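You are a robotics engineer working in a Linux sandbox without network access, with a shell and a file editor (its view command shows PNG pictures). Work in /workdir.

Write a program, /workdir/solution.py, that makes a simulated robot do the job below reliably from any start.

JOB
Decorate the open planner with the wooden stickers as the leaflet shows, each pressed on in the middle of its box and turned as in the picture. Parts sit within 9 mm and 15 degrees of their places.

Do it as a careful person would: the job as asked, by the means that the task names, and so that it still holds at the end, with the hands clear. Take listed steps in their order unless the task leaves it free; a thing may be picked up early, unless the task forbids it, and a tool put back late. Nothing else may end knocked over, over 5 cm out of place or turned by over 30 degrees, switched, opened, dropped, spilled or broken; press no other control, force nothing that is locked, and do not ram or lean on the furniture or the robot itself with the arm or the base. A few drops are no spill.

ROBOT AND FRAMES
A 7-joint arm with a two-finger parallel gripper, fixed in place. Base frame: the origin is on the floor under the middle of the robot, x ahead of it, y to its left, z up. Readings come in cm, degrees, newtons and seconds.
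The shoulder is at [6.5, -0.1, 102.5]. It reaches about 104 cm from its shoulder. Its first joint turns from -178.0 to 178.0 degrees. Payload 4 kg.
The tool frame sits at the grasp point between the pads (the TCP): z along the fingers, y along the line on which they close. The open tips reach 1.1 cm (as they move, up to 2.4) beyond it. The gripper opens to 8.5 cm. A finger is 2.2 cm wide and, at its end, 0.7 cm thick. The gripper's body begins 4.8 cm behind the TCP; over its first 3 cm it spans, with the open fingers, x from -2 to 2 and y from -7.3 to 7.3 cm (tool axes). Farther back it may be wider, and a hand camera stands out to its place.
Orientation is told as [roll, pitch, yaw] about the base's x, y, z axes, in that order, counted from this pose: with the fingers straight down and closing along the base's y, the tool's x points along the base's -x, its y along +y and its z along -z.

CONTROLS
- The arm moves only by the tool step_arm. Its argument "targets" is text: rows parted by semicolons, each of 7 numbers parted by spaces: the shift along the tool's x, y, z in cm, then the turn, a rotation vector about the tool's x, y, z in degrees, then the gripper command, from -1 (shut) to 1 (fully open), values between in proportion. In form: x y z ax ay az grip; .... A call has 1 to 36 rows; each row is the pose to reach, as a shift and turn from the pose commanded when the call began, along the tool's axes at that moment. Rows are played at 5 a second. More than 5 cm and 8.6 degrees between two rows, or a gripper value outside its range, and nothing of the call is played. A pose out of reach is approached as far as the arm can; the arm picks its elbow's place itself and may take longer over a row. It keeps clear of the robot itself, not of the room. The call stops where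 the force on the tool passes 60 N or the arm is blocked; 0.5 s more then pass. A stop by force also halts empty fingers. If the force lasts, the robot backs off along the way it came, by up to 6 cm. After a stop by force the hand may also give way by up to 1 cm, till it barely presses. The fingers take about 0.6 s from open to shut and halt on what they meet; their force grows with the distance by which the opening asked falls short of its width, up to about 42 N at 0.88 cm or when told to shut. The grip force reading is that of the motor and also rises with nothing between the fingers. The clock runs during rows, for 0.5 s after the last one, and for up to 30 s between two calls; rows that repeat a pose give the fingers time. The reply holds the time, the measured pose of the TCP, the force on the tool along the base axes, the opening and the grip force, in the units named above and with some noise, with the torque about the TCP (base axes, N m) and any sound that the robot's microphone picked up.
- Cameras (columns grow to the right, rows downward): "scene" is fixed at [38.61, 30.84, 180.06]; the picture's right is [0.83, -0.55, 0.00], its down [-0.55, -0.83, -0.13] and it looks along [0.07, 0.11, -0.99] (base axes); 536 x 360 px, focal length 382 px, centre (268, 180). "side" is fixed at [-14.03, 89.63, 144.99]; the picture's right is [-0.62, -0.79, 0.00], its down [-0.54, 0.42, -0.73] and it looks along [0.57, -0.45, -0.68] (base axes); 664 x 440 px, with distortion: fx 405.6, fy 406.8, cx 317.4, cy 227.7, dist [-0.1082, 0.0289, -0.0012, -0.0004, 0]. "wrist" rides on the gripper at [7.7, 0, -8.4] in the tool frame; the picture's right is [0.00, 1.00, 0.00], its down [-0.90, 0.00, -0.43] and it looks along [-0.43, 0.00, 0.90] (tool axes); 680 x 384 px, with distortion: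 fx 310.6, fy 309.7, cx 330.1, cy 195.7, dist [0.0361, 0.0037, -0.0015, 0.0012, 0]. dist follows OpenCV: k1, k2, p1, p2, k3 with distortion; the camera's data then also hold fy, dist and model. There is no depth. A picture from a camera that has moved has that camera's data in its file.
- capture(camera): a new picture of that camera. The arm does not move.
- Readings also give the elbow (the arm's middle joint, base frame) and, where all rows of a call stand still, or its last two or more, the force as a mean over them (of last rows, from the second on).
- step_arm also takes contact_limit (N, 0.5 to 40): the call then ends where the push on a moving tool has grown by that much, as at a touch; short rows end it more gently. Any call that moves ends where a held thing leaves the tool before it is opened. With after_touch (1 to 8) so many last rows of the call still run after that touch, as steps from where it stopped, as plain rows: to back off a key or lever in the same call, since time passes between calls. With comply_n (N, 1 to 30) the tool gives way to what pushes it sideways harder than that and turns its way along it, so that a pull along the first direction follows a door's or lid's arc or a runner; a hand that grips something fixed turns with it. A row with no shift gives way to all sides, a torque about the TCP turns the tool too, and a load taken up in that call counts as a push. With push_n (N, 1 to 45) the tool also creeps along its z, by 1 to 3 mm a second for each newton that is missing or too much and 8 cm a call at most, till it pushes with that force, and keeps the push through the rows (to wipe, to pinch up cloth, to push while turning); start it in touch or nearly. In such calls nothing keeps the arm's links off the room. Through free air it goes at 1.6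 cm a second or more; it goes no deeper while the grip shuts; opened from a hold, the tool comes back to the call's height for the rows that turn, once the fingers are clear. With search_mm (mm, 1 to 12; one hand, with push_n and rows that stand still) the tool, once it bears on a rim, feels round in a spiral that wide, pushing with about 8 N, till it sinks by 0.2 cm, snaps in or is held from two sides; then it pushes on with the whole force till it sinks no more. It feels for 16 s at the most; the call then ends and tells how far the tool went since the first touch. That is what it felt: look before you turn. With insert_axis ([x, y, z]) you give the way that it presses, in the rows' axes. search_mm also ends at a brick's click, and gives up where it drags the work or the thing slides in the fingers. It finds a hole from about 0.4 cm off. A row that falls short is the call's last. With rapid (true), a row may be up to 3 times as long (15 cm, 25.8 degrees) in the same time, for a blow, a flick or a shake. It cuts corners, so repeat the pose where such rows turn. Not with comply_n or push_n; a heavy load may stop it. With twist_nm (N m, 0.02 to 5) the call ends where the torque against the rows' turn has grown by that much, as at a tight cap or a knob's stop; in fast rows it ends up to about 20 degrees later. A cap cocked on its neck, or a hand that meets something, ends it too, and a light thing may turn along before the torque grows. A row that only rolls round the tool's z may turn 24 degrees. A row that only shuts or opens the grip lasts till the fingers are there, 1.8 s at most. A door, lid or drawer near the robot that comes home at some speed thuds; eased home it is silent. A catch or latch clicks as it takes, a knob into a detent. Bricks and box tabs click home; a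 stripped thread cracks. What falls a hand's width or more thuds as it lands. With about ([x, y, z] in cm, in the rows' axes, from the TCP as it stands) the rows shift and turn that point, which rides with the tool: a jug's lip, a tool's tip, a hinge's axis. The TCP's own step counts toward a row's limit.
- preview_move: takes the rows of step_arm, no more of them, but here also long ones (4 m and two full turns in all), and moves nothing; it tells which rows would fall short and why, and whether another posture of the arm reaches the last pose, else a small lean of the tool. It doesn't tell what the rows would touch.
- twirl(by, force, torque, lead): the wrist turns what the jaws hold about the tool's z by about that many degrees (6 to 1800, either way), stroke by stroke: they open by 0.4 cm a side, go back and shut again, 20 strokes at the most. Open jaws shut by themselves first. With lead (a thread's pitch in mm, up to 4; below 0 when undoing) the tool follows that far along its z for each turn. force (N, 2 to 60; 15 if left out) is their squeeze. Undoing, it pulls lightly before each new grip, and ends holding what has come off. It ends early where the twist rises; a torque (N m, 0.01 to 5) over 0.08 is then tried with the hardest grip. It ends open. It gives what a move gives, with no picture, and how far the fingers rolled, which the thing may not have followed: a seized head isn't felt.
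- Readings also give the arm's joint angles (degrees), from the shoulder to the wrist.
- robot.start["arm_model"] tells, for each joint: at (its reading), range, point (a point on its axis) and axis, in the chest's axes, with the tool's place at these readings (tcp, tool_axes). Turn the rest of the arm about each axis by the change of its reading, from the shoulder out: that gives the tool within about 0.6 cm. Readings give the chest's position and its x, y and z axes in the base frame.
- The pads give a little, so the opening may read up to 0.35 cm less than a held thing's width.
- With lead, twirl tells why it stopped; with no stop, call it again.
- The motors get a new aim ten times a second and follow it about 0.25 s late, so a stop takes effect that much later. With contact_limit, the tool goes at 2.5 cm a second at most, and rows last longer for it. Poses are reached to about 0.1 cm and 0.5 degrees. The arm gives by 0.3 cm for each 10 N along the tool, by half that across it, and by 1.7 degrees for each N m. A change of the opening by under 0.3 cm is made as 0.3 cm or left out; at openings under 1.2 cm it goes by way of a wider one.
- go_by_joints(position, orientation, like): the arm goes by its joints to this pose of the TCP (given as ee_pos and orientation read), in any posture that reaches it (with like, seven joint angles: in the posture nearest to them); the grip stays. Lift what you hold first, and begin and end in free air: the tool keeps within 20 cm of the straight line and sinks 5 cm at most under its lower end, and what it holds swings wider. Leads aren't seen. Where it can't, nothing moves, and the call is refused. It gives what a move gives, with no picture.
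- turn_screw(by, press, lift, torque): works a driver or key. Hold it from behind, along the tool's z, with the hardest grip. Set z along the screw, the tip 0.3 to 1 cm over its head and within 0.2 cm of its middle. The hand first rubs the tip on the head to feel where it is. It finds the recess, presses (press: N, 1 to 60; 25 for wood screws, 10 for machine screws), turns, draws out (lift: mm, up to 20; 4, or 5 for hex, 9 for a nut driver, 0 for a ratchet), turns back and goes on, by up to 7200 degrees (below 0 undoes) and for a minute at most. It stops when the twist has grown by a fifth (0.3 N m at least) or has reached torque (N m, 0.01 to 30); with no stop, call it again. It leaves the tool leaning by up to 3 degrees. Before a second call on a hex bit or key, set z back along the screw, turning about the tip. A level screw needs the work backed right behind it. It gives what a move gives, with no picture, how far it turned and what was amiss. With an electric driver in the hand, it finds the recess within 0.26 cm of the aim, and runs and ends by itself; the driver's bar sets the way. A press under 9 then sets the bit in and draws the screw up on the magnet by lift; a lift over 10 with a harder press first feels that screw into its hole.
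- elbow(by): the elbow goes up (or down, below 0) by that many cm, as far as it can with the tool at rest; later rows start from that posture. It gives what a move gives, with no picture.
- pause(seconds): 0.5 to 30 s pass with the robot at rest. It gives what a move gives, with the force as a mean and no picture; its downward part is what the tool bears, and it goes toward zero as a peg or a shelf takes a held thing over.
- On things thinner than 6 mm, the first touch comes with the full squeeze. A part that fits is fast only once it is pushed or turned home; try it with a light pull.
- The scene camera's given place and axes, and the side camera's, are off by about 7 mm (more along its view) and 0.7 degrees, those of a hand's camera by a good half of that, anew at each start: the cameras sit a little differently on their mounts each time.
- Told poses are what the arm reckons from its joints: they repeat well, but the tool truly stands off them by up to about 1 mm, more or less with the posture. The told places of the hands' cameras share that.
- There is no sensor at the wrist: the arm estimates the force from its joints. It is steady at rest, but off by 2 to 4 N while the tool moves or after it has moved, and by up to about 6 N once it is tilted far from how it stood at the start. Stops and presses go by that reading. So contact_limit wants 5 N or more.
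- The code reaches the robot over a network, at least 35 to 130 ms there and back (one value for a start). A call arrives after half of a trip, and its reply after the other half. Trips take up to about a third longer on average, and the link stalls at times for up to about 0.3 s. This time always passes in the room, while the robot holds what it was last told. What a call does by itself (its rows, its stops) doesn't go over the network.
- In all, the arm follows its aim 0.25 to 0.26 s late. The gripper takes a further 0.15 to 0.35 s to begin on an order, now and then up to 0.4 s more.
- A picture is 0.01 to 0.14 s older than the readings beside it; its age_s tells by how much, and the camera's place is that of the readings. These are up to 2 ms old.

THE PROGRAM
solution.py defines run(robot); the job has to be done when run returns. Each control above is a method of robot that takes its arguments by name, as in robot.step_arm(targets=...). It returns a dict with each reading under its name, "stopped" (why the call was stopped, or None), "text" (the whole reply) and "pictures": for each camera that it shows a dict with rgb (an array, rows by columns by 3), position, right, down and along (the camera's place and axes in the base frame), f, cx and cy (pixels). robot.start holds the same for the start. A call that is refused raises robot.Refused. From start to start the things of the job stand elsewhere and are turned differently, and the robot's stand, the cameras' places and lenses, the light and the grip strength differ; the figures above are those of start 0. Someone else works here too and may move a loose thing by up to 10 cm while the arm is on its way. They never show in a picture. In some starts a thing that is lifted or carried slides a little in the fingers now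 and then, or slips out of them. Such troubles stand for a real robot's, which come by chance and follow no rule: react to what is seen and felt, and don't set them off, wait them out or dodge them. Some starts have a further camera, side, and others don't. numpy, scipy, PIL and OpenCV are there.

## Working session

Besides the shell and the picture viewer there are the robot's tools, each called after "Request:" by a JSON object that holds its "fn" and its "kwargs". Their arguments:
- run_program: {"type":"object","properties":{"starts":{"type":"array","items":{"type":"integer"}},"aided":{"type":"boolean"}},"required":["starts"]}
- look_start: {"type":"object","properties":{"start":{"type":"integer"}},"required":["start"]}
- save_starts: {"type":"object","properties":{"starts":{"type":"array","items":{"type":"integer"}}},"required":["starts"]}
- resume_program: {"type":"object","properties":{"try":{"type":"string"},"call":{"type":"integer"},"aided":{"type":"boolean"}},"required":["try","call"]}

Start 0 reads:
t: 0.0
ee_pos: [13.5, 43.94, 100.25]
orientation: [0.0, 0.0, 0.1]
force: [0.0, 0.0, 0.0]
ft_torque: [0.0, 0.0, 0.0]
opening: 8.53
finger_force: 0.0
joint angles: [80.7, 20.8, 0.8, 88.8, -0.3, 70.3, 100.3]
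elbow: [9.01, 14.69, 141.81]
chest position: [-0.01, 0.0, 102.47]
chest axes: [[1.0, 0.0, 0.0], [0.0, 1.0, 0.0], [0.0, 0.0, 1.0]]
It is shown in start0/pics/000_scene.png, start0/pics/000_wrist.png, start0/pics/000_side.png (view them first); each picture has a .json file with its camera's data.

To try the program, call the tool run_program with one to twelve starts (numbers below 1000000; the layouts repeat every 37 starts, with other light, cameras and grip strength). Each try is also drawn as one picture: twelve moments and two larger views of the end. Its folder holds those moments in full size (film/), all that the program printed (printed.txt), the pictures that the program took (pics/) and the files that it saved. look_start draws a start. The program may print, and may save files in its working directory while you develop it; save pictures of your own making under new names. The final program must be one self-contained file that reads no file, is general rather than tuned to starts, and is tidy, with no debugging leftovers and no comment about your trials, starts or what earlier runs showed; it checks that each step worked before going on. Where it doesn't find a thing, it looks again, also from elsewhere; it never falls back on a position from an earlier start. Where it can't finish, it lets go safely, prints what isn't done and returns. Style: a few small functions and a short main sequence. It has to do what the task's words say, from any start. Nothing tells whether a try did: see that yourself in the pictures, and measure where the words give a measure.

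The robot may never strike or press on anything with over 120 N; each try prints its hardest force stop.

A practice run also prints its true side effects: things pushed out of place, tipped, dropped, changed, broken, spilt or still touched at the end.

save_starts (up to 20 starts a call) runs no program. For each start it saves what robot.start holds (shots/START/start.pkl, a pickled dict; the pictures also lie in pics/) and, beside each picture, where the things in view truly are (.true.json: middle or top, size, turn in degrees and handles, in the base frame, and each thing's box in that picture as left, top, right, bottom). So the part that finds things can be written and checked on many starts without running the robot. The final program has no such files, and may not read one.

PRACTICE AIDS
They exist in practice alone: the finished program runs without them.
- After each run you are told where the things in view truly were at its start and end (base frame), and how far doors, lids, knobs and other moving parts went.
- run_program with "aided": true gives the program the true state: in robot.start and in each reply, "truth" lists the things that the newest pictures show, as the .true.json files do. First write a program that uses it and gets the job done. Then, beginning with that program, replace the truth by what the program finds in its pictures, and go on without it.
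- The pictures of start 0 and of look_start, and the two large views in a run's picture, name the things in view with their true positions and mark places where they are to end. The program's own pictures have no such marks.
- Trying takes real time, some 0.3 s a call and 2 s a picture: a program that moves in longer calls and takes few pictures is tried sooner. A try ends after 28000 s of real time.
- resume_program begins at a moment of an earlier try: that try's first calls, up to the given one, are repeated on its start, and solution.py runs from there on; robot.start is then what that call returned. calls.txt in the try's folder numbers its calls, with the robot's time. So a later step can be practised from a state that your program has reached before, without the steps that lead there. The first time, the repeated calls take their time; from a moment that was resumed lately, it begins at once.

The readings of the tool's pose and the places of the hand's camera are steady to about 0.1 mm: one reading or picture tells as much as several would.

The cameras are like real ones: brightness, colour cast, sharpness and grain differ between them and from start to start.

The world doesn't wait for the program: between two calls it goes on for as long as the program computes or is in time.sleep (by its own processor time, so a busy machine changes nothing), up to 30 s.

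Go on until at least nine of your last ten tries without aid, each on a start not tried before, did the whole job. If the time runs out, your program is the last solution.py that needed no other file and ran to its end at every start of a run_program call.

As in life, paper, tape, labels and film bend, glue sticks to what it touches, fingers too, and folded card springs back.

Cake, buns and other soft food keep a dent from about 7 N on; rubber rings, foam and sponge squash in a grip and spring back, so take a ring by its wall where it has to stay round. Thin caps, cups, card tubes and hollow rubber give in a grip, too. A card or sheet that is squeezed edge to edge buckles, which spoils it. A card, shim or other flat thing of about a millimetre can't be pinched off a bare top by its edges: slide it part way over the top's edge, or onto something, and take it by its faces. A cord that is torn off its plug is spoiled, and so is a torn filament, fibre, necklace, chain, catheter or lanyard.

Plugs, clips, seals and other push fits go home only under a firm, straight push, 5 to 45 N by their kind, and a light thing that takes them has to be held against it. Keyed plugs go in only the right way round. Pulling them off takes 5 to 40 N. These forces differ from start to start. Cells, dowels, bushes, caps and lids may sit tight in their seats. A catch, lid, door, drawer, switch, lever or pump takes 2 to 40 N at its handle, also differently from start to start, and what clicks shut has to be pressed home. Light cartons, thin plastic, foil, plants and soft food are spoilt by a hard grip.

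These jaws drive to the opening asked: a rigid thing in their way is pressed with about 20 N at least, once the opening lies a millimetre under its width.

```bash
cd /workdir; ls -laR . | head -50; cat start0/pics/*.json; nproc; python3 -c "import cv2, scipy, numpy; print(cv2.__version__, scipy.__version__, numpy.__version__)"; pip list 2>/dev/null
```

```text
.:
total 16
drwxr-xr-x  4 agent agent 4096 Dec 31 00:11 .
drwxr-xr-x 22 root  root  4096 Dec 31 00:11 ..
drwxr-xr-x  2 agent agent 4096 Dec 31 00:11 pics
drwxr-xr-x  3 agent agent 4096 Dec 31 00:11 start0

./pics:
total 8
drwxr-xr-x 2 agent agent 4096 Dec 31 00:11 .
drwxr-xr-x 4 agent agent 4096 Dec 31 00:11 ..

./start0:
total 12
drwxr-xr-x 3 agent agent 4096 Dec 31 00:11 .
drwxr-xr-x 4 agent agent 4096 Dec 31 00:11 ..
drwxr-xr-x 2 agent agent 4096 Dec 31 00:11 pics

./start0/pics:
total 1164
drwxr-xr-x 2 agent agent   4096 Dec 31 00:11 .
drwxr-xr-x 3 agent agent   4096 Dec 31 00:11 ..
-rw-r--r-- 1 agent agent    194 Jan  1  1970 000_scene.json
-rw-r--r-- 1 agent agent 305385 Jan  1  1970 000_scene.png
-rw-r--r-- 1 agent agent    276 Jan  1  1970 000_side.json
-rw-r--r-- 1 agent agent 430888 Jan  1  1970 000_side.png
-rw-r--r-- 1 agent agent    269 Jan  1  1970 000_wrist.json
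-rw-r--r-- 1 agent agent 429340 Jan  1  1970 000_wrist.png
{"position": [38.61, 30.84, 180.06], "right": [0.8349, -0.5504, 0.0], "down": [-0.5459, -0.828, -0.1284], "along": [0.0707, 0.1072, -0.9917], "f": 381.9, "cx": 268.0, "cy": 180.0, "age_s": 0.04}{"position": [-14.03, 89.63, 144.99], "right": [-0.6181, -0.7861, 0.0], "down": [-0.5361, 0.4216, -0.7313], "along": [0.5749, -0.452, -0.682], "f": 405.6, "cx": 317.4, "cy": 227.7, "fy": 406.8, "dist": [-0.1082, 0.0289, -0.0012, -0.0004, 0], "model": "radial", "age_s": 0.041}{"position": [5.81, 43.98, 108.73], "right": [-0.0032, 1.0, -0.0002], "down": [0.9035, 0.003, 0.4286], "along": [0.4286, 0.0011, -0.9035], "f": 310.6, "cx": 330.1, "cy": 195.7, "fy": 309.7, "dist": [0.0361, 0.0037, -0.0015, 0.0012, 0], "model": "radial", "age_s": 0.02}2
4.12.0 1.16.1 2.3.5
```

View /workdir/start0/pics/000_scene.png

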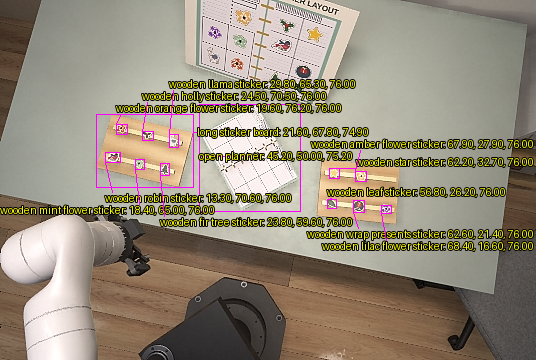

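View /workdir/start0/pics/000_wrist.png

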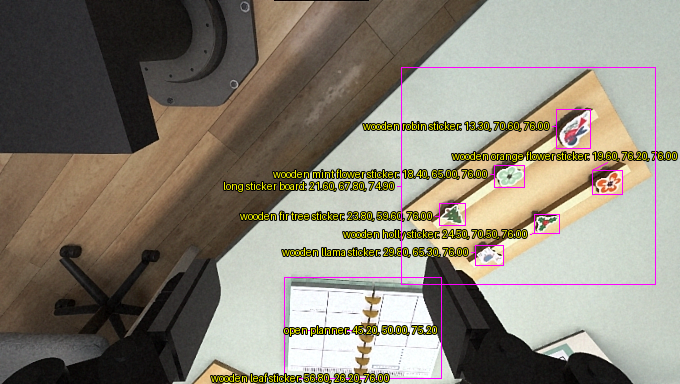

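View /workdir/start0/pics/000_side.png

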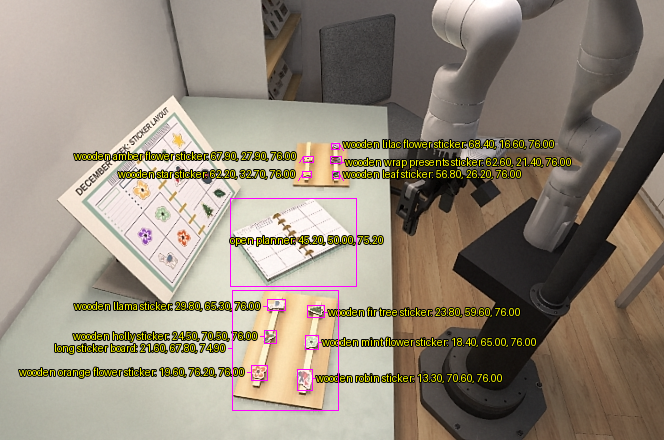

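Request:
{"fn": "save_starts", "kwargs": {"starts": [0,1,2,3,4,5,6,7,8,9,10,11,12,13,14,15,16,17,18,19]}}

```text
shots/0: start.pkl, pics/000_scene.true.json, pics/000_wrist.true.json, pics/000_side.true.json
shots/1: start.pkl, pics/000_scene.true.json, pics/000_wrist.true.json, pics/000_side.true.json
shots/2: start.pkl, pics/000_scene.true.json, pics/000_wrist.true.json, pics/000_side.true.json
shots/3: start.pkl, pics/000_scene.true.json, pics/000_wrist.true.json, pics/000_side.true.json
shots/4: start.pkl, pics/000_scene.true.json, pics/000_wrist.true.json, pics/000_side.true.json
shots/5: start.pkl, pics/000_scene.true.json, pics/000_wrist.true.json, pics/000_side.true.json
shots/6: start.pkl, pics/000_scene.true.json, pics/000_wrist.true.json, pics/000_side.true.json
shots/7: start.pkl, pics/000_scene.true.json, pics/000_wrist.true.json, pics/000_side.true.json
shots/8: start.pkl, pics/000_scene.true.json, pics/000_wrist.true.json, pics/000_side.true.json
shots/9: start.pkl, pics/000_scene.true.json, pics/000_wrist.true.json, pics/000_side.true.json
shots/10: start.pkl, pics/000_scene.true.json, pics/000_wrist.true.json, pics/000_side.true.json
shots/11: start.pkl, pics/000_scene.true.json, pics/000_wrist.true.json, pics/000_side.true.json
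shots/12: start.pkl, pics/000_scene.true.json, pics/000_wrist.true.json, pics/000_side.true.json
shots/13: start.pkl, pics/000_scene.true.json, pics/000_wrist.true.json, pics/000_side.true.json
shots/14: start.pkl, pics/000_scene.true.json, pics/000_wrist.true.json, pics/000_side.true.json
shots/15: start.pkl, pics/000_scene.true.json, pics/000_wrist.true.json, pics/000_side.true.json
shots/16: start.pkl, pics/000_scene.true.json, pics/000_wrist.true.json, pics/000_side.true.json
shots/17: start.pkl, pics/000_scene.true.json, pics/000_wrist.true.json, pics/000_side.true.json
shots/18: start.pkl, pics/000_scene.true.json, pics/000_wrist.true.json, pics/000_side.true.json
shots/19: start.pkl, pics/000_scene.true.json, pics/000_wrist.true.json, pics/000_side.true.json
```

```bash
cd /workdir; ls -R shots | head -40; cat shots/0/pics/*scene*.true.json; python3 -c "
import pickle
s=pickle.load(open('shots/0/start.pkl','rb'))
for k,v in s.items():
    if k!='pictures': print(k,v)
for k,v in s['pictures'].items(): print(k,{a:b for a,b in v.items() if a!='rgb'})
"
```

```text
shots:
0
1
10
11
12
13
14
15
16
17
18
19
2
3
4
5
6
7
8
9

shots/0:
pics
start.pkl

shots/0/pics:
000_scene.json
000_scene.png
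000_scene.true.json
000_side.json
000_side.png
000_side.true.json
000_wrist.json
000_wrist.png
000_wrist.true.json

shots/1:
pics
start.pkl
{"time_s": 0.0, "things": [{"name": "open planner", "centre": [45.2, 50.0, 75.2], "size": [25.1, 19.0, 2.4], "yaw": -95.0, "tilt": 0, "foot_top_z": [74.0, 76.4], "box": [199, 104, 300, 211]}, {"name": "wooden robin sticker", "centre": [13.3, 70.6, 76.0], "size": [3.6, 2.8, 0.4], "yaw": -40.0, "tilt": 0, "foot_top_z": [75.8, 76.3], "box": [105, 152, 120, 162]}, {"name": "wooden mint flower sticker", "centre": [18.4, 65.0, 76.0], "size": [2.6, 2.6, 0.4], "yaw": -56.0, "tilt": 0, "foot_top_z": [75.8, 76.3], "box": [135, 159, 144, 169]}, {"name": "wooden fir tree sticker", "centre": [23.8, 59.6, 76.0], "size": [2.4, 3.4, 0.4], "yaw": -43.0, "tilt": 0, "foot_top_z": [75.8, 76.3], "box": [160, 163, 169, 175]}, {"name": "wooden orange flower sticker", "centre": [19.6, 76.2, 76.0], "size": [2.5, 2.6, 0.4], "yaw": -52.0, "tilt": 0, "foot_top_z": [75.8, 76.3], "box": [116, 124, 127, 134]}, {"name": "wooden holly sticker", "centre": [24.5, 70.5, 76.0], "size": [2.8, 2.3, 0.4], "yaw": -37.0, "tilt": 0, "foot_top_z": [75.8, 76.3], "box": [142, 131, 153, 140]}, {"name": "wooden llama sticker", "centre": [29.8, 65.3, 76.0], "size": [2.6, 3.4, 0.4], "yaw": -50.0, "tilt": 0, "foot_top_z": [75.8, 76.3], "box": [169, 134, 178, 147]}, {"name": "wooden leaf sticker", "centre": [56.8, 26.2, 76.0], "size": [2.6, 2.5, 0.4], "yaw": -33.0, "tilt": 0, "foot_top_z": [75.8, 76.3], "box": [327, 199, 336, 208]}, {"name": "wooden wrap presents sticker", "centre": [62.6, 21.4, 76.0], "size": [3.1, 3.1, 0.4], "yaw": -49.0, "tilt": 0, "foot_top_z": [75.8, 76.3], "box": [353, 200, 364, 212]}, {"name": "wooden lilac flower sticker", "centre": [68.4, 16.6, 76.0], "size":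 [2.7, 2.4, 0.4], "yaw": -36.0, "tilt": 0, "foot_top_z": [75.8, 76.3], "box": [381, 205, 391, 213]}, {"name": "wooden star sticker", "centre": [62.2, 32.7, 76.0], "size": [2.8, 2.8, 0.4], "yaw": -45.0, "tilt": 0, "foot_top_z": [75.8, 76.3], "box": [329, 168, 339, 178]}, {"name": "wooden amber flower sticker", "centre": [67.9, 27.9, 76.0], "size": [3.0, 2.9, 0.4], "yaw": -30.0, "tilt": 0, "foot_top_z": [75.8, 76.3], "box": [355, 171, 366, 181]}, {"name": "long sticker board", "centre": [21.6, 67.8, 74.9], "size": [24.0, 16.0, 1.8], "yaw": -47.0, "tilt": 0, "foot_top_z": [74.0, 75.8], "box": [96, 114, 193, 187]}]}stopped None
text t: 0.0
ee_pos: [13.5, 43.94, 100.25]
orientation: [0.0, 0.0, 0.1]
force: [0.0, 0.0, 0.0]
ft_torque: [0.0, 0.0, 0.0]
opening: 8.53
finger_force: 0.0
joint angles: [80.7, 20.8, 0.8, 88.8, -0.3, 70.3, 100.3]
elbow: [9.01, 14.69, 141.81]
chest position: [-0.01, 0.0, 102.47]
chest axes: [[1.0, 0.0, 0.0], [0.0, 1.0, 0.0], [0.0, 0.0, 1.0]]
t 0.0
ee_pos [13.5, 43.94, 100.25]
orientation [0.0, 0.0, 0.1]
force [0.0, 0.0, 0.0]
ft_torque [0.0, 0.0, 0.0]
opening 8.53
finger_force 0.0
joint angles [80.7, 20.8, 0.8, 88.8, -0.3, 70.3, 100.3]
elbow [9.01, 14.69, 141.81]
chest position [-0.01, 0.0, 102.47]
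chest axes [[1.0, 0.0, 0.0], [0.0, 1.0, 0.0], [0.0, 0.0, 1.0]]
arm_model {'at': [80.69, 20.85, 0.8, 88.84, -0.32, 70.3, 100.3], 'range': [[-175.0, 175.0], [-126.0, 126.0], [-175.0, 175.0], [2.0, 145.0], [-175.0, 175.0], [-117.0, 117.0], [-175.0, 175.0]], 'point': [[6.0, 0.0, -12.84], [6.53, -0.09, 0.0], [8.37, 7.2, 19.66], [8.95, 14.7, 39.32], [11.79, 34.13, 32.29], [13.53, 43.95, 28.73], [13.51, 43.95, 11.98]], 'axis': [[0.0, 0.0, 1.0], [-0.9868, 0.1617, 0.0], [-0.0575, -0.3512, -0.9345], [-0.9846, 0.1746, -0.005], [-0.1661, -0.9268, 0.3369], [-0.9843, 0.1765, 0.0003], [0.0003, -0.0003, 1.0]], 'slides': [False, False, False, False, False, False, False], 'tcp': [13.5, 43.96, -2.22], 'tool_axes': [[-1.0, -0.0023, 0.0003], [-0.0023, 1.0, 0.0003], [-0.0003, 0.0003, -1.0]]}
scene {'position': array([ 38.61,  30.84, 180.06]), 'right': array([ 0.8349, -0.5504,  0.    ]), 'down': array([-0.5459, -0.828 , -0.1284]), 'along': array([ 0.0707,  0.1072, -0.9917]), 'f': 381.9, 'cx': 268.0, 'cy': 180.0, 'age_s': 0.04}
wrist {'position': array([  5.81,  43.98, 108.73]), 'right': array([-3.2e-03,  1.0e+00, -2.0e-04]), 'down': array([0.9035, 0.003 , 0.4286]), 'along': array([ 0.4286,  0.0011, -0.9035]), 'f': 310.6, 'cx': 330.1, 'cy': 195.7, 'fy': 309.7, 'dist': array([ 0.0361,  0.0037, -0.0015,  0.0012,  0.    ]), 'model': 'radial', 'age_s': 0.02}
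side {'position': array([-14.03,  89.63, 144.99]), 'right': array([-0.6181, -0.7861,  0.    ]), 'down': array([-0.5361,  0.4216, -0.7313]), 'along': array([ 0.5749, -0.452 , -0.682 ]), 'f': 405.6, 'cx': 317.4, 'cy': 227.7, 'fy': 406.8, 'dist': array([-0.1082,  0.0289, -0.0012, -0.0004,  0.    ]), 'model': 'radial', 'age_s': 0.041}
```

Request:
{"fn": "save_starts", "kwargs": {"starts": [20,21,22,23,24,25,26,27,28,29,30,31,32,33,34,35,36]}}

```text
shots/20: start.pkl, pics/000_scene.true.json, pics/000_wrist.true.json, pics/000_side.true.json
shots/21: start.pkl, pics/000_scene.true.json, pics/000_wrist.true.json, pics/000_side.true.json
shots/22: start.pkl, pics/000_scene.true.json, pics/000_wrist.true.json, pics/000_side.true.json
shots/23: start.pkl, pics/000_scene.true.json, pics/000_wrist.true.json, pics/000_side.true.json
shots/24: start.pkl, pics/000_scene.true.json, pics/000_wrist.true.json, pics/000_side.true.json
shots/25: start.pkl, pics/000_scene.true.json, pics/000_wrist.true.json, pics/000_side.true.json
shots/26: start.pkl, pics/000_scene.true.json, pics/000_wrist.true.json, pics/000_side.true.json
shots/27: start.pkl, pics/000_scene.true.json, pics/000_wrist.true.json, pics/000_side.true.json
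shots/28: start.pkl, pics/000_scene.true.json, pics/000_wrist.true.json, pics/000_side.true.json
shots/29: start.pkl, pics/000_scene.true.json, pics/000_wrist.true.json, pics/000_side.true.json
shots/30: start.pkl, pics/000_scene.true.json, pics/000_wrist.true.json, pics/000_side.true.json
shots/31: start.pkl, pics/000_scene.true.json, pics/000_wrist.true.json, pics/000_side.true.json
shots/32: start.pkl, pics/000_scene.true.json, pics/000_wrist.true.json, pics/000_side.true.json
shots/33: start.pkl, pics/000_scene.true.json, pics/000_wrist.true.json, pics/000_side.true.json
shots/34: start.pkl, pics/000_scene.true.json, pics/000_wrist.true.json, pics/000_side.true.json
shots/35: start.pkl, pics/000_scene.true.json, pics/000_wrist.true.json, pics/000_side.true.json
shots/36: start.pkl, pics/000_scene.true.json, pics/000_wrist.true.json, pics/000_side.true.json
```

```bash
cd /workdir; mkdir -p v; cat > mont.py <<'E'
import cv2, numpy as np, sys, os
def montage(ims, cols):
    h=max(i.shape[0] for i in ims); w=max(i.shape[1] for i in ims)
    rows=(len(ims)+cols-1)//cols
    out=np.zeros((rows*h,cols*w,3),np.uint8)
    for k,i in enumerate(ims):
        if i.ndim==2: i=cv2.cvtColor(i,cv2.COLOR_GRAY2BGR)
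        out[k//cols*h:k//cols*h+i.shape[0],k%cols*w:k%cols*w+i.shape[1]]=i
    return out
E
python3 -c "
from mont import *
ims=[cv2.imread(f'shots/{i}/pics/000_scene.png') for i in range(9)]
print([i.shape for i in ims])
cv2.imwrite('v/a.png',montage(ims,3))
i=cv2.imread('shots/0/pics/000_side.png')
cv2.imwrite('v/b.png',cv2.resize(i[80:420,40:400],None,fx=3,fy=3,interpolation=cv2.INTER_CUBIC))
"
```

```text
[(360, 536, 3), (360, 536, 3), (360, 536, 3), (360, 536, 3), (360, 536, 3), (360, 536, 3), (360, 536, 3), (360, 536, 3), (360, 536, 3)]
```

View /workdir/v/a.png

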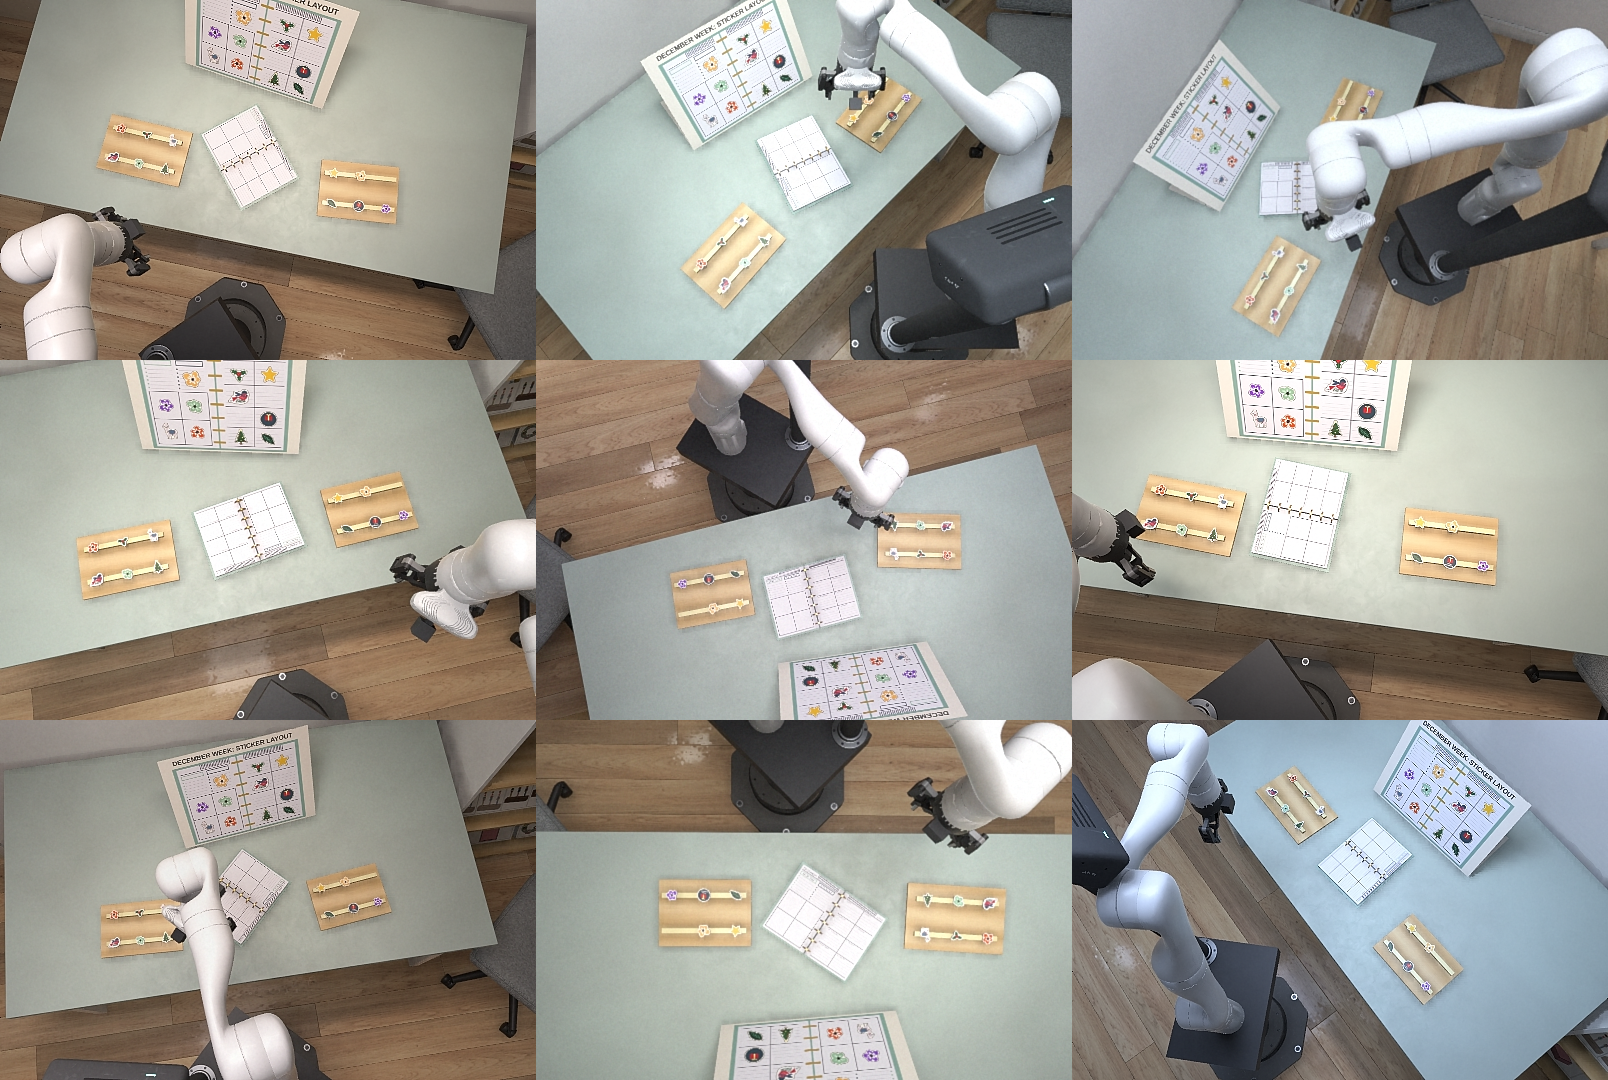

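View /workdir/v/b.png

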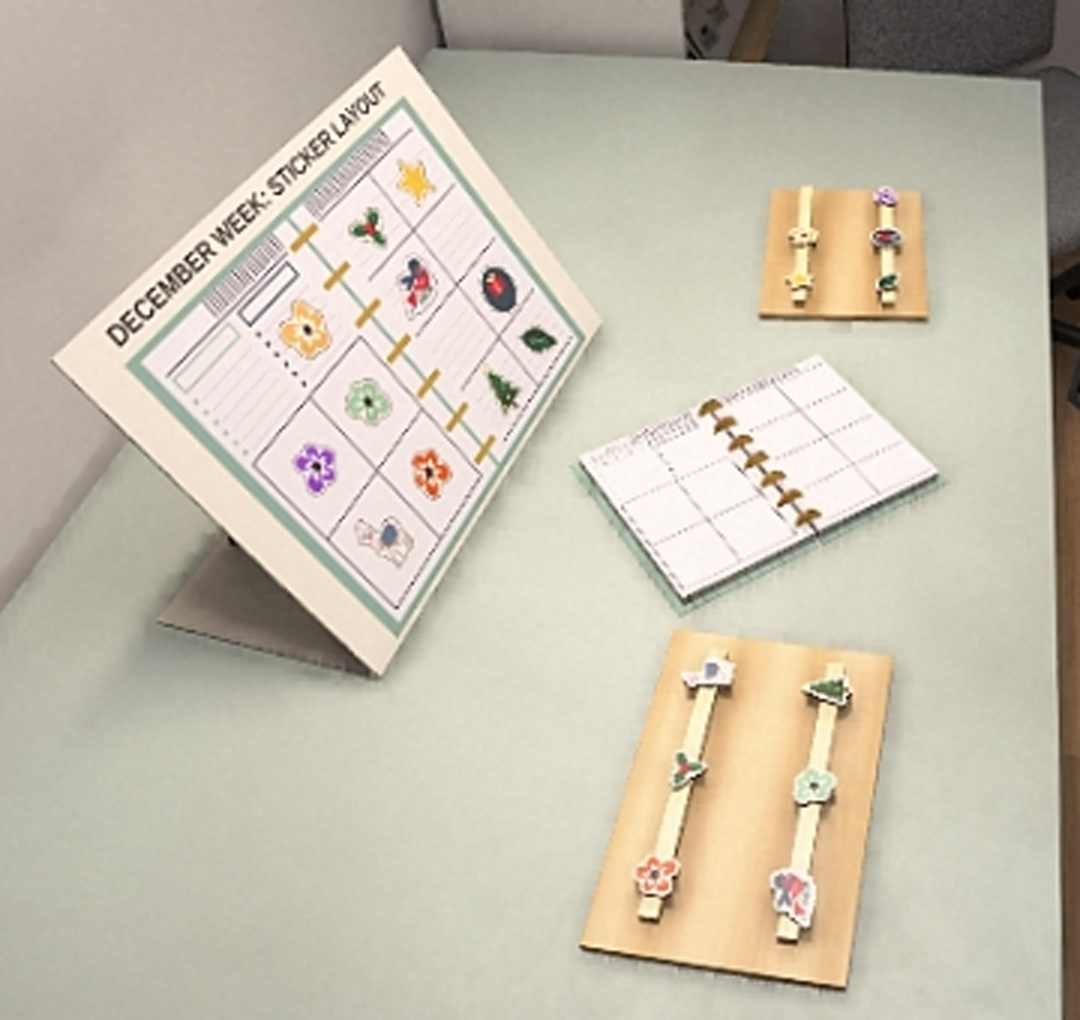

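```bash
cd /workdir; python3 -c "
from mont import *
ims=[cv2.imread(f'shots/{i}/pics/000_scene.png') for i in range(9,37)]
cv2.imwrite('v/a.png',montage(ims[:12],3))
cv2.imwrite('v/b.png',montage(ims[12:],4))
import json,pickle,glob
np.set_printoptions(precision=1,suppress=True,linewidth=200)
for s in range(37):
    T={}
    for f in glob.glob(f'shots/{s}/pics/*.true.json'):
        for t in json.load(open(f))['things']: T[t['name']]=t
    st=pickle.load(open(f'shots/{s}/start.pkl','rb'))
    p=T.get('open planner')
    print(s,list(st['pictures']),st['ee_pos'],st['orientation'],st['chest position'],p['centre'],p['size'],p['yaw'],len(T),[ (n,T[n]['centre'],T[n]['yaw']) for n in T if 'wooden' not in n and 'planner' not in n])
"
```

```text
0 ['scene', 'wrist', 'side'] [13.5, 43.94, 100.25] [0.0, 0.0, 0.1] [-0.01, 0.0, 102.47] [45.2, 50.0, 75.2] [25.1, 19.0, 2.4] -95.0 13 [('long sticker board', [21.6, 67.8, 74.9], -47.0)]
1 ['scene', 'wrist', 'side'] [44.94, 30.55, 105.31] [0.0, 0.0, 0.0] [0.0, 0.02, 102.48] [41.0, 41.1, 75.2] [25.1, 19.0, 2.4] 27.0 14 [('short sticker board', [57.5, 18.6, 74.9], -37.0), ('sticker leaflet', [64.7, 61.0, 87.3], -54.0)]
2 ['scene', 'wrist', 'side'] [14.11, 43.76, 104.63] [0.0, 0.0, 0.0] [-0.01, 0.01, 102.49] [35.0, 48.6, 75.2] [25.1, 19.0, 2.4] -111.0 13 [('long sticker board', [9.3, 64.8, 74.9], -52.0)]
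3 ['scene', 'wrist', 'side'] [44.98, 9.36, 106.2] [0.0, 0.0, 0.0] [-0.01, -0.02, 102.5] [44.3, 46.6, 75.2] [25.1, 19.0, 2.4] 143.0 13 [('short sticker board', [65.9, 23.3, 74.9], -43.0)]
4 ['scene', 'wrist', 'side'] [12.22, 44.33, 101.26] [0.0, 0.0, 0.0] [0.01, -0.0, 102.49] [33.7, 44.2, 75.2] [25.1, 19.0, 2.4] 135.0 13 [('long sticker board', [4.0, 62.8, 74.9], -61.0)]
5 ['scene', 'wrist', 'side'] [8.45, 45.21, 98.88] [0.1, 0.1, 0.0] [-0.02, 0.0, 102.48] [39.4, 40.7, 75.2] [25.1, 19.0, 2.4] 40.0 13 [('long sticker board', [18.0, 56.4, 74.9], -49.0)]
6 ['scene', 'wrist', 'side'] [28.87, 35.8, 107.45] [0.0, 0.0, -0.1] [-0.0, 0.03, 102.49] [43.2, 39.9, 75.2] [25.1, 19.0, 2.4] 180.0 13 [('long sticker board', [17.7, 57.9, 74.9], -48.0)]
7 ['scene', 'wrist', 'side'] [6.11, 45.05, 104.5] [0.0, 0.0, 0.0] [0.0, -0.0, 102.47] [31.8, 45.6, 75.2] [25.1, 19.0, 2.4] 101.0 13 [('long sticker board', [8.6, 67.5, 74.9], -49.0)]
8 ['scene', 'wrist', 'side'] [2.22, 43.89, 107.51] [0.0, 0.0, 0.0] [-0.01, -0.02, 102.47] [38.3, 52.5, 75.2] [25.1, 19.0, 2.4] -128.0 13 [('long sticker board', [13.7, 69.2, 74.9], -44.0)]
9 ['scene', 'wrist', 'side'] [43.04, 16.16, 107.37] [0.0, 0.0, 0.0] [-0.01, -0.02, 102.47] [39.7, 46.6, 75.2] [25.1, 19.0, 2.4] -108.0 13 [('short sticker board', [57.9, 23.2, 74.9], -46.0)]
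10 ['scene', 'wrist', 'side'] [29.75, 35.05, 108.14] [0.0, 0.0, 0.0] [0.01, -0.0, 102.49] [50.4, 43.1, 75.2] [25.1, 19.0, 2.4] 71.0 12 []
11 ['scene', 'wrist', 'side'] [34.22, 29.36, 108.21] [0.0, 0.0, 0.0] [0.01, 0.01, 102.49] [30.9, 53.2, 75.2] [25.1, 19.0, 2.4] -111.0 13 [('short sticker board', [54.0, 27.9, 74.9], -44.0)]
12 ['scene', 'wrist', 'side'] [7.73, 45.37, 103.54] [0.0, 0.0, 0.0] [0.0, -0.0, 102.49] [39.4, 42.5, 75.2] [25.1, 19.0, 2.4] 142.0 13 [('long sticker board', [17.6, 65.0, 74.9], -54.0)]
13 ['scene', 'wrist', 'side'] [40.04, 23.48, 108.27] [0.0, 0.0, 0.0] [0.01, -0.0, 102.47] [46.9, 42.6, 75.2] [25.1, 19.0, 2.4] 70.0 13 [('short sticker board', [65.8, 16.3, 74.9], -46.0)]
14 ['scene', 'wrist', 'side'] [38.5, 33.72, 102.86] [0.0, 0.0, 0.0] [-0.0, 0.0, 102.45] [37.7, 44.2, 75.2] [25.1, 19.0, 2.4] -161.0 14 [('short sticker board', [61.5, 20.5, 74.9], -45.0), ('sticker leaflet', [63.4, 62.4, 87.3], -33.0)]
15 ['scene', 'wrist', 'side'] [36.12, 21.64, 98.36] [0.0, 0.1, -0.4] [0.02, -0.01, 102.48] [40.1, 47.0, 75.2] [25.1, 19.0, 2.4] -50.0 13 [('short sticker board', [55.9, 25.1, 74.9], -46.0)]
16 ['scene', 'wrist', 'side'] [-2.62, 37.54, 108.6] [0.0, 0.0, 0.0] [0.01, -0.0, 102.48] [38.5, 50.6, 75.2] [25.1, 19.0, 2.4] -36.0 12 []
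17 ['scene', 'wrist', 'side'] [-11.44, 41.92, 108.02] [-0.1, 0.0, 0.0] [0.01, 0.01, 102.49] [30.3, 49.2, 75.2] [25.1, 19.0, 2.4] 89.0 12 []
18 ['scene', 'wrist', 'side'] [-3.28, 45.9, 98.95] [0.1, 0.0, 0.0] [0.01, -0.01, 102.47] [45.3, 51.4, 75.2] [25.1, 19.0, 2.4] -30.0 13 [('long sticker board', [17.5, 71.9, 74.9], -65.0)]
19 ['scene', 'wrist', 'side'] [43.53, 14.98, 106.86] [0.0, -0.1, 0.1] [0.0, 0.0, 102.49] [29.8, 46.9, 75.2] [25.1, 19.0, 2.4] 57.0 13 [('short sticker board', [50.4, 25.6, 74.9], -39.0)]
20 ['scene', 'wrist', 'side'] [4.03, 37.41, 108.36] [0.0, 0.0, 0.1] [0.02, -0.02, 102.48] [25.6, 51.9, 75.2] [25.1, 19.0, 2.4] -102.0 12 []
21 ['scene', 'wrist', 'side'] [-0.83, 37.65, 107.19] [-0.1, 0.1, -0.1] [0.01, -0.0, 102.48] [46.4, 45.4, 75.2] [25.1, 19.0, 2.4] 179.0 12 []
22 ['scene', 'wrist', 'side'] [42.47, 12.67, 99.08] [0.0, -0.1, 0.0] [0.01, -0.01, 102.47] [37.0, 51.3, 75.2] [25.1, 19.0, 2.4] -178.0 13 [('short sticker board', [54.4, 27.6, 74.9], -45.0)]
23 ['scene', 'wrist', 'side'] [40.77, 18.73, 104.21] [0.0, 0.0, 0.0] [-0.01, 0.01, 102.48] [41.3, 42.9, 75.2] [25.1, 19.0, 2.4] -94.0 13 [('short sticker board', [62.0, 21.1, 74.9], -35.0)]
24 ['scene', 'wrist', 'side'] [3.21, 45.86, 101.45] [0.0, 0.0, 0.0] [0.01, -0.01, 102.49] [35.1, 57.0, 75.2] [25.1, 19.0, 2.4] -144.0 13 [('long sticker board', [9.7, 72.2, 74.9], -53.0)]
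25 ['scene', 'wrist', 'side'] [6.8, 36.93, 107.41] [0.0, 0.1, 0.0] [-0.01, 0.0, 102.48] [39.7, 47.2, 75.2] [25.1, 19.0, 2.4] -102.0 12 []
26 ['scene', 'wrist', 'side'] [46.11, 28.79, 104.91] [0.1, -0.1, 0.0] [-0.0, 0.01, 102.49] [38.5, 39.6, 75.2] [25.1, 19.0, 2.4] 167.0 14 [('short sticker board', [54.1, 13.9, 74.9], -43.0), ('sticker leaflet', [58.0, 58.6, 87.3], -46.0)]
27 ['scene', 'wrist', 'side'] [27.28, 34.56, 105.05] [0.0, 0.0, 0.0] [-0.01, -0.01, 102.49] [45.8, 43.5, 75.2] [25.1, 19.0, 2.4] 11.0 13 [('long sticker board', [25.4, 64.5, 74.9], -48.0)]
28 ['scene', 'wrist', 'side'] [25.13, 38.54, 100.09] [0.1, 0.0, 0.0] [0.01, -0.01, 102.47] [43.7, 49.4, 75.2] [25.1, 19.0, 2.4] -29.0 13 [('long sticker board', [17.7, 64.3, 74.9], -45.0)]
29 ['scene', 'wrist', 'side'] [-8.64, 36.62, 104.97] [0.0, -0.1, 0.0] [0.02, -0.0, 102.48] [30.9, 44.8, 75.2] [25.1, 19.0, 2.4] -161.0 12 []
30 ['scene', 'wrist', 'side'] [39.83, 36.92, 97.84] [-0.1, 0.0, 0.0] [-0.0, -0.01, 102.48] [40.3, 43.7, 75.2] [25.1, 19.0, 2.4] -149.0 15 [('short sticker board', [58.2, 16.6, 74.9], -48.0), ('sticker leaflet', [62.9, 61.6, 87.3], -43.0), ('long sticker board', [13.1, 61.8, 74.9], -54.0)]
31 ['scene', 'wrist', 'side'] [47.68, 26.02, 102.53] [0.0, 0.0, -0.1] [-0.0, -0.01, 102.49] [30.5, 38.1, 75.2] [25.1, 19.0, 2.4] -24.0 14 [('short sticker board', [50.8, 16.2, 74.9], -45.0), ('sticker leaflet', [53.9, 59.7, 87.3], -34.0)]
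32 ['scene', 'wrist', 'side'] [9.52, 42.98, 102.57] [0.1, 0.0, 0.0] [0.02, -0.0, 102.48] [43.3, 47.4, 75.2] [25.1, 19.0, 2.4] -90.0 13 [('long sticker board', [20.2, 69.1, 74.9], -27.0)]
33 ['scene', 'wrist', 'side'] [30.23, 36.96, 105.43] [0.0, 0.0, 0.0] [0.01, 0.01, 102.48] [22.3, 44.2, 75.2] [25.1, 19.0, 2.4] -159.0 14 [('short sticker board', [46.5, 21.9, 74.9], -42.0), ('sticker leaflet', [45.9, 70.8, 87.3], -40.0)]
34 ['scene', 'wrist', 'side'] [36.39, 21.26, 107.06] [0.0, 0.0, 0.0] [0.0, 0.01, 102.49] [36.7, 42.8, 75.2] [25.1, 19.0, 2.4] -107.0 13 [('short sticker board', [50.0, 17.1, 74.9], -49.0)]
35 ['scene', 'wrist', 'side'] [17.74, 42.43, 105.53] [0.0, 0.0, 0.0] [0.01, 0.01, 102.47] [35.3, 41.2, 75.2] [25.1, 19.0, 2.4] -49.0 13 [('long sticker board', [11.3, 56.1, 74.9], -46.0)]
36 ['scene', 'wrist', 'side'] [13.39, 43.99, 98.32] [0.0, 0.0, 0.0] [0.03, -0.01, 102.47] [47.0, 51.9, 75.2] [25.1, 19.0, 2.4] -31.0 13 [('long sticker board', [21.9, 68.1, 74.9], -41.0)]
```

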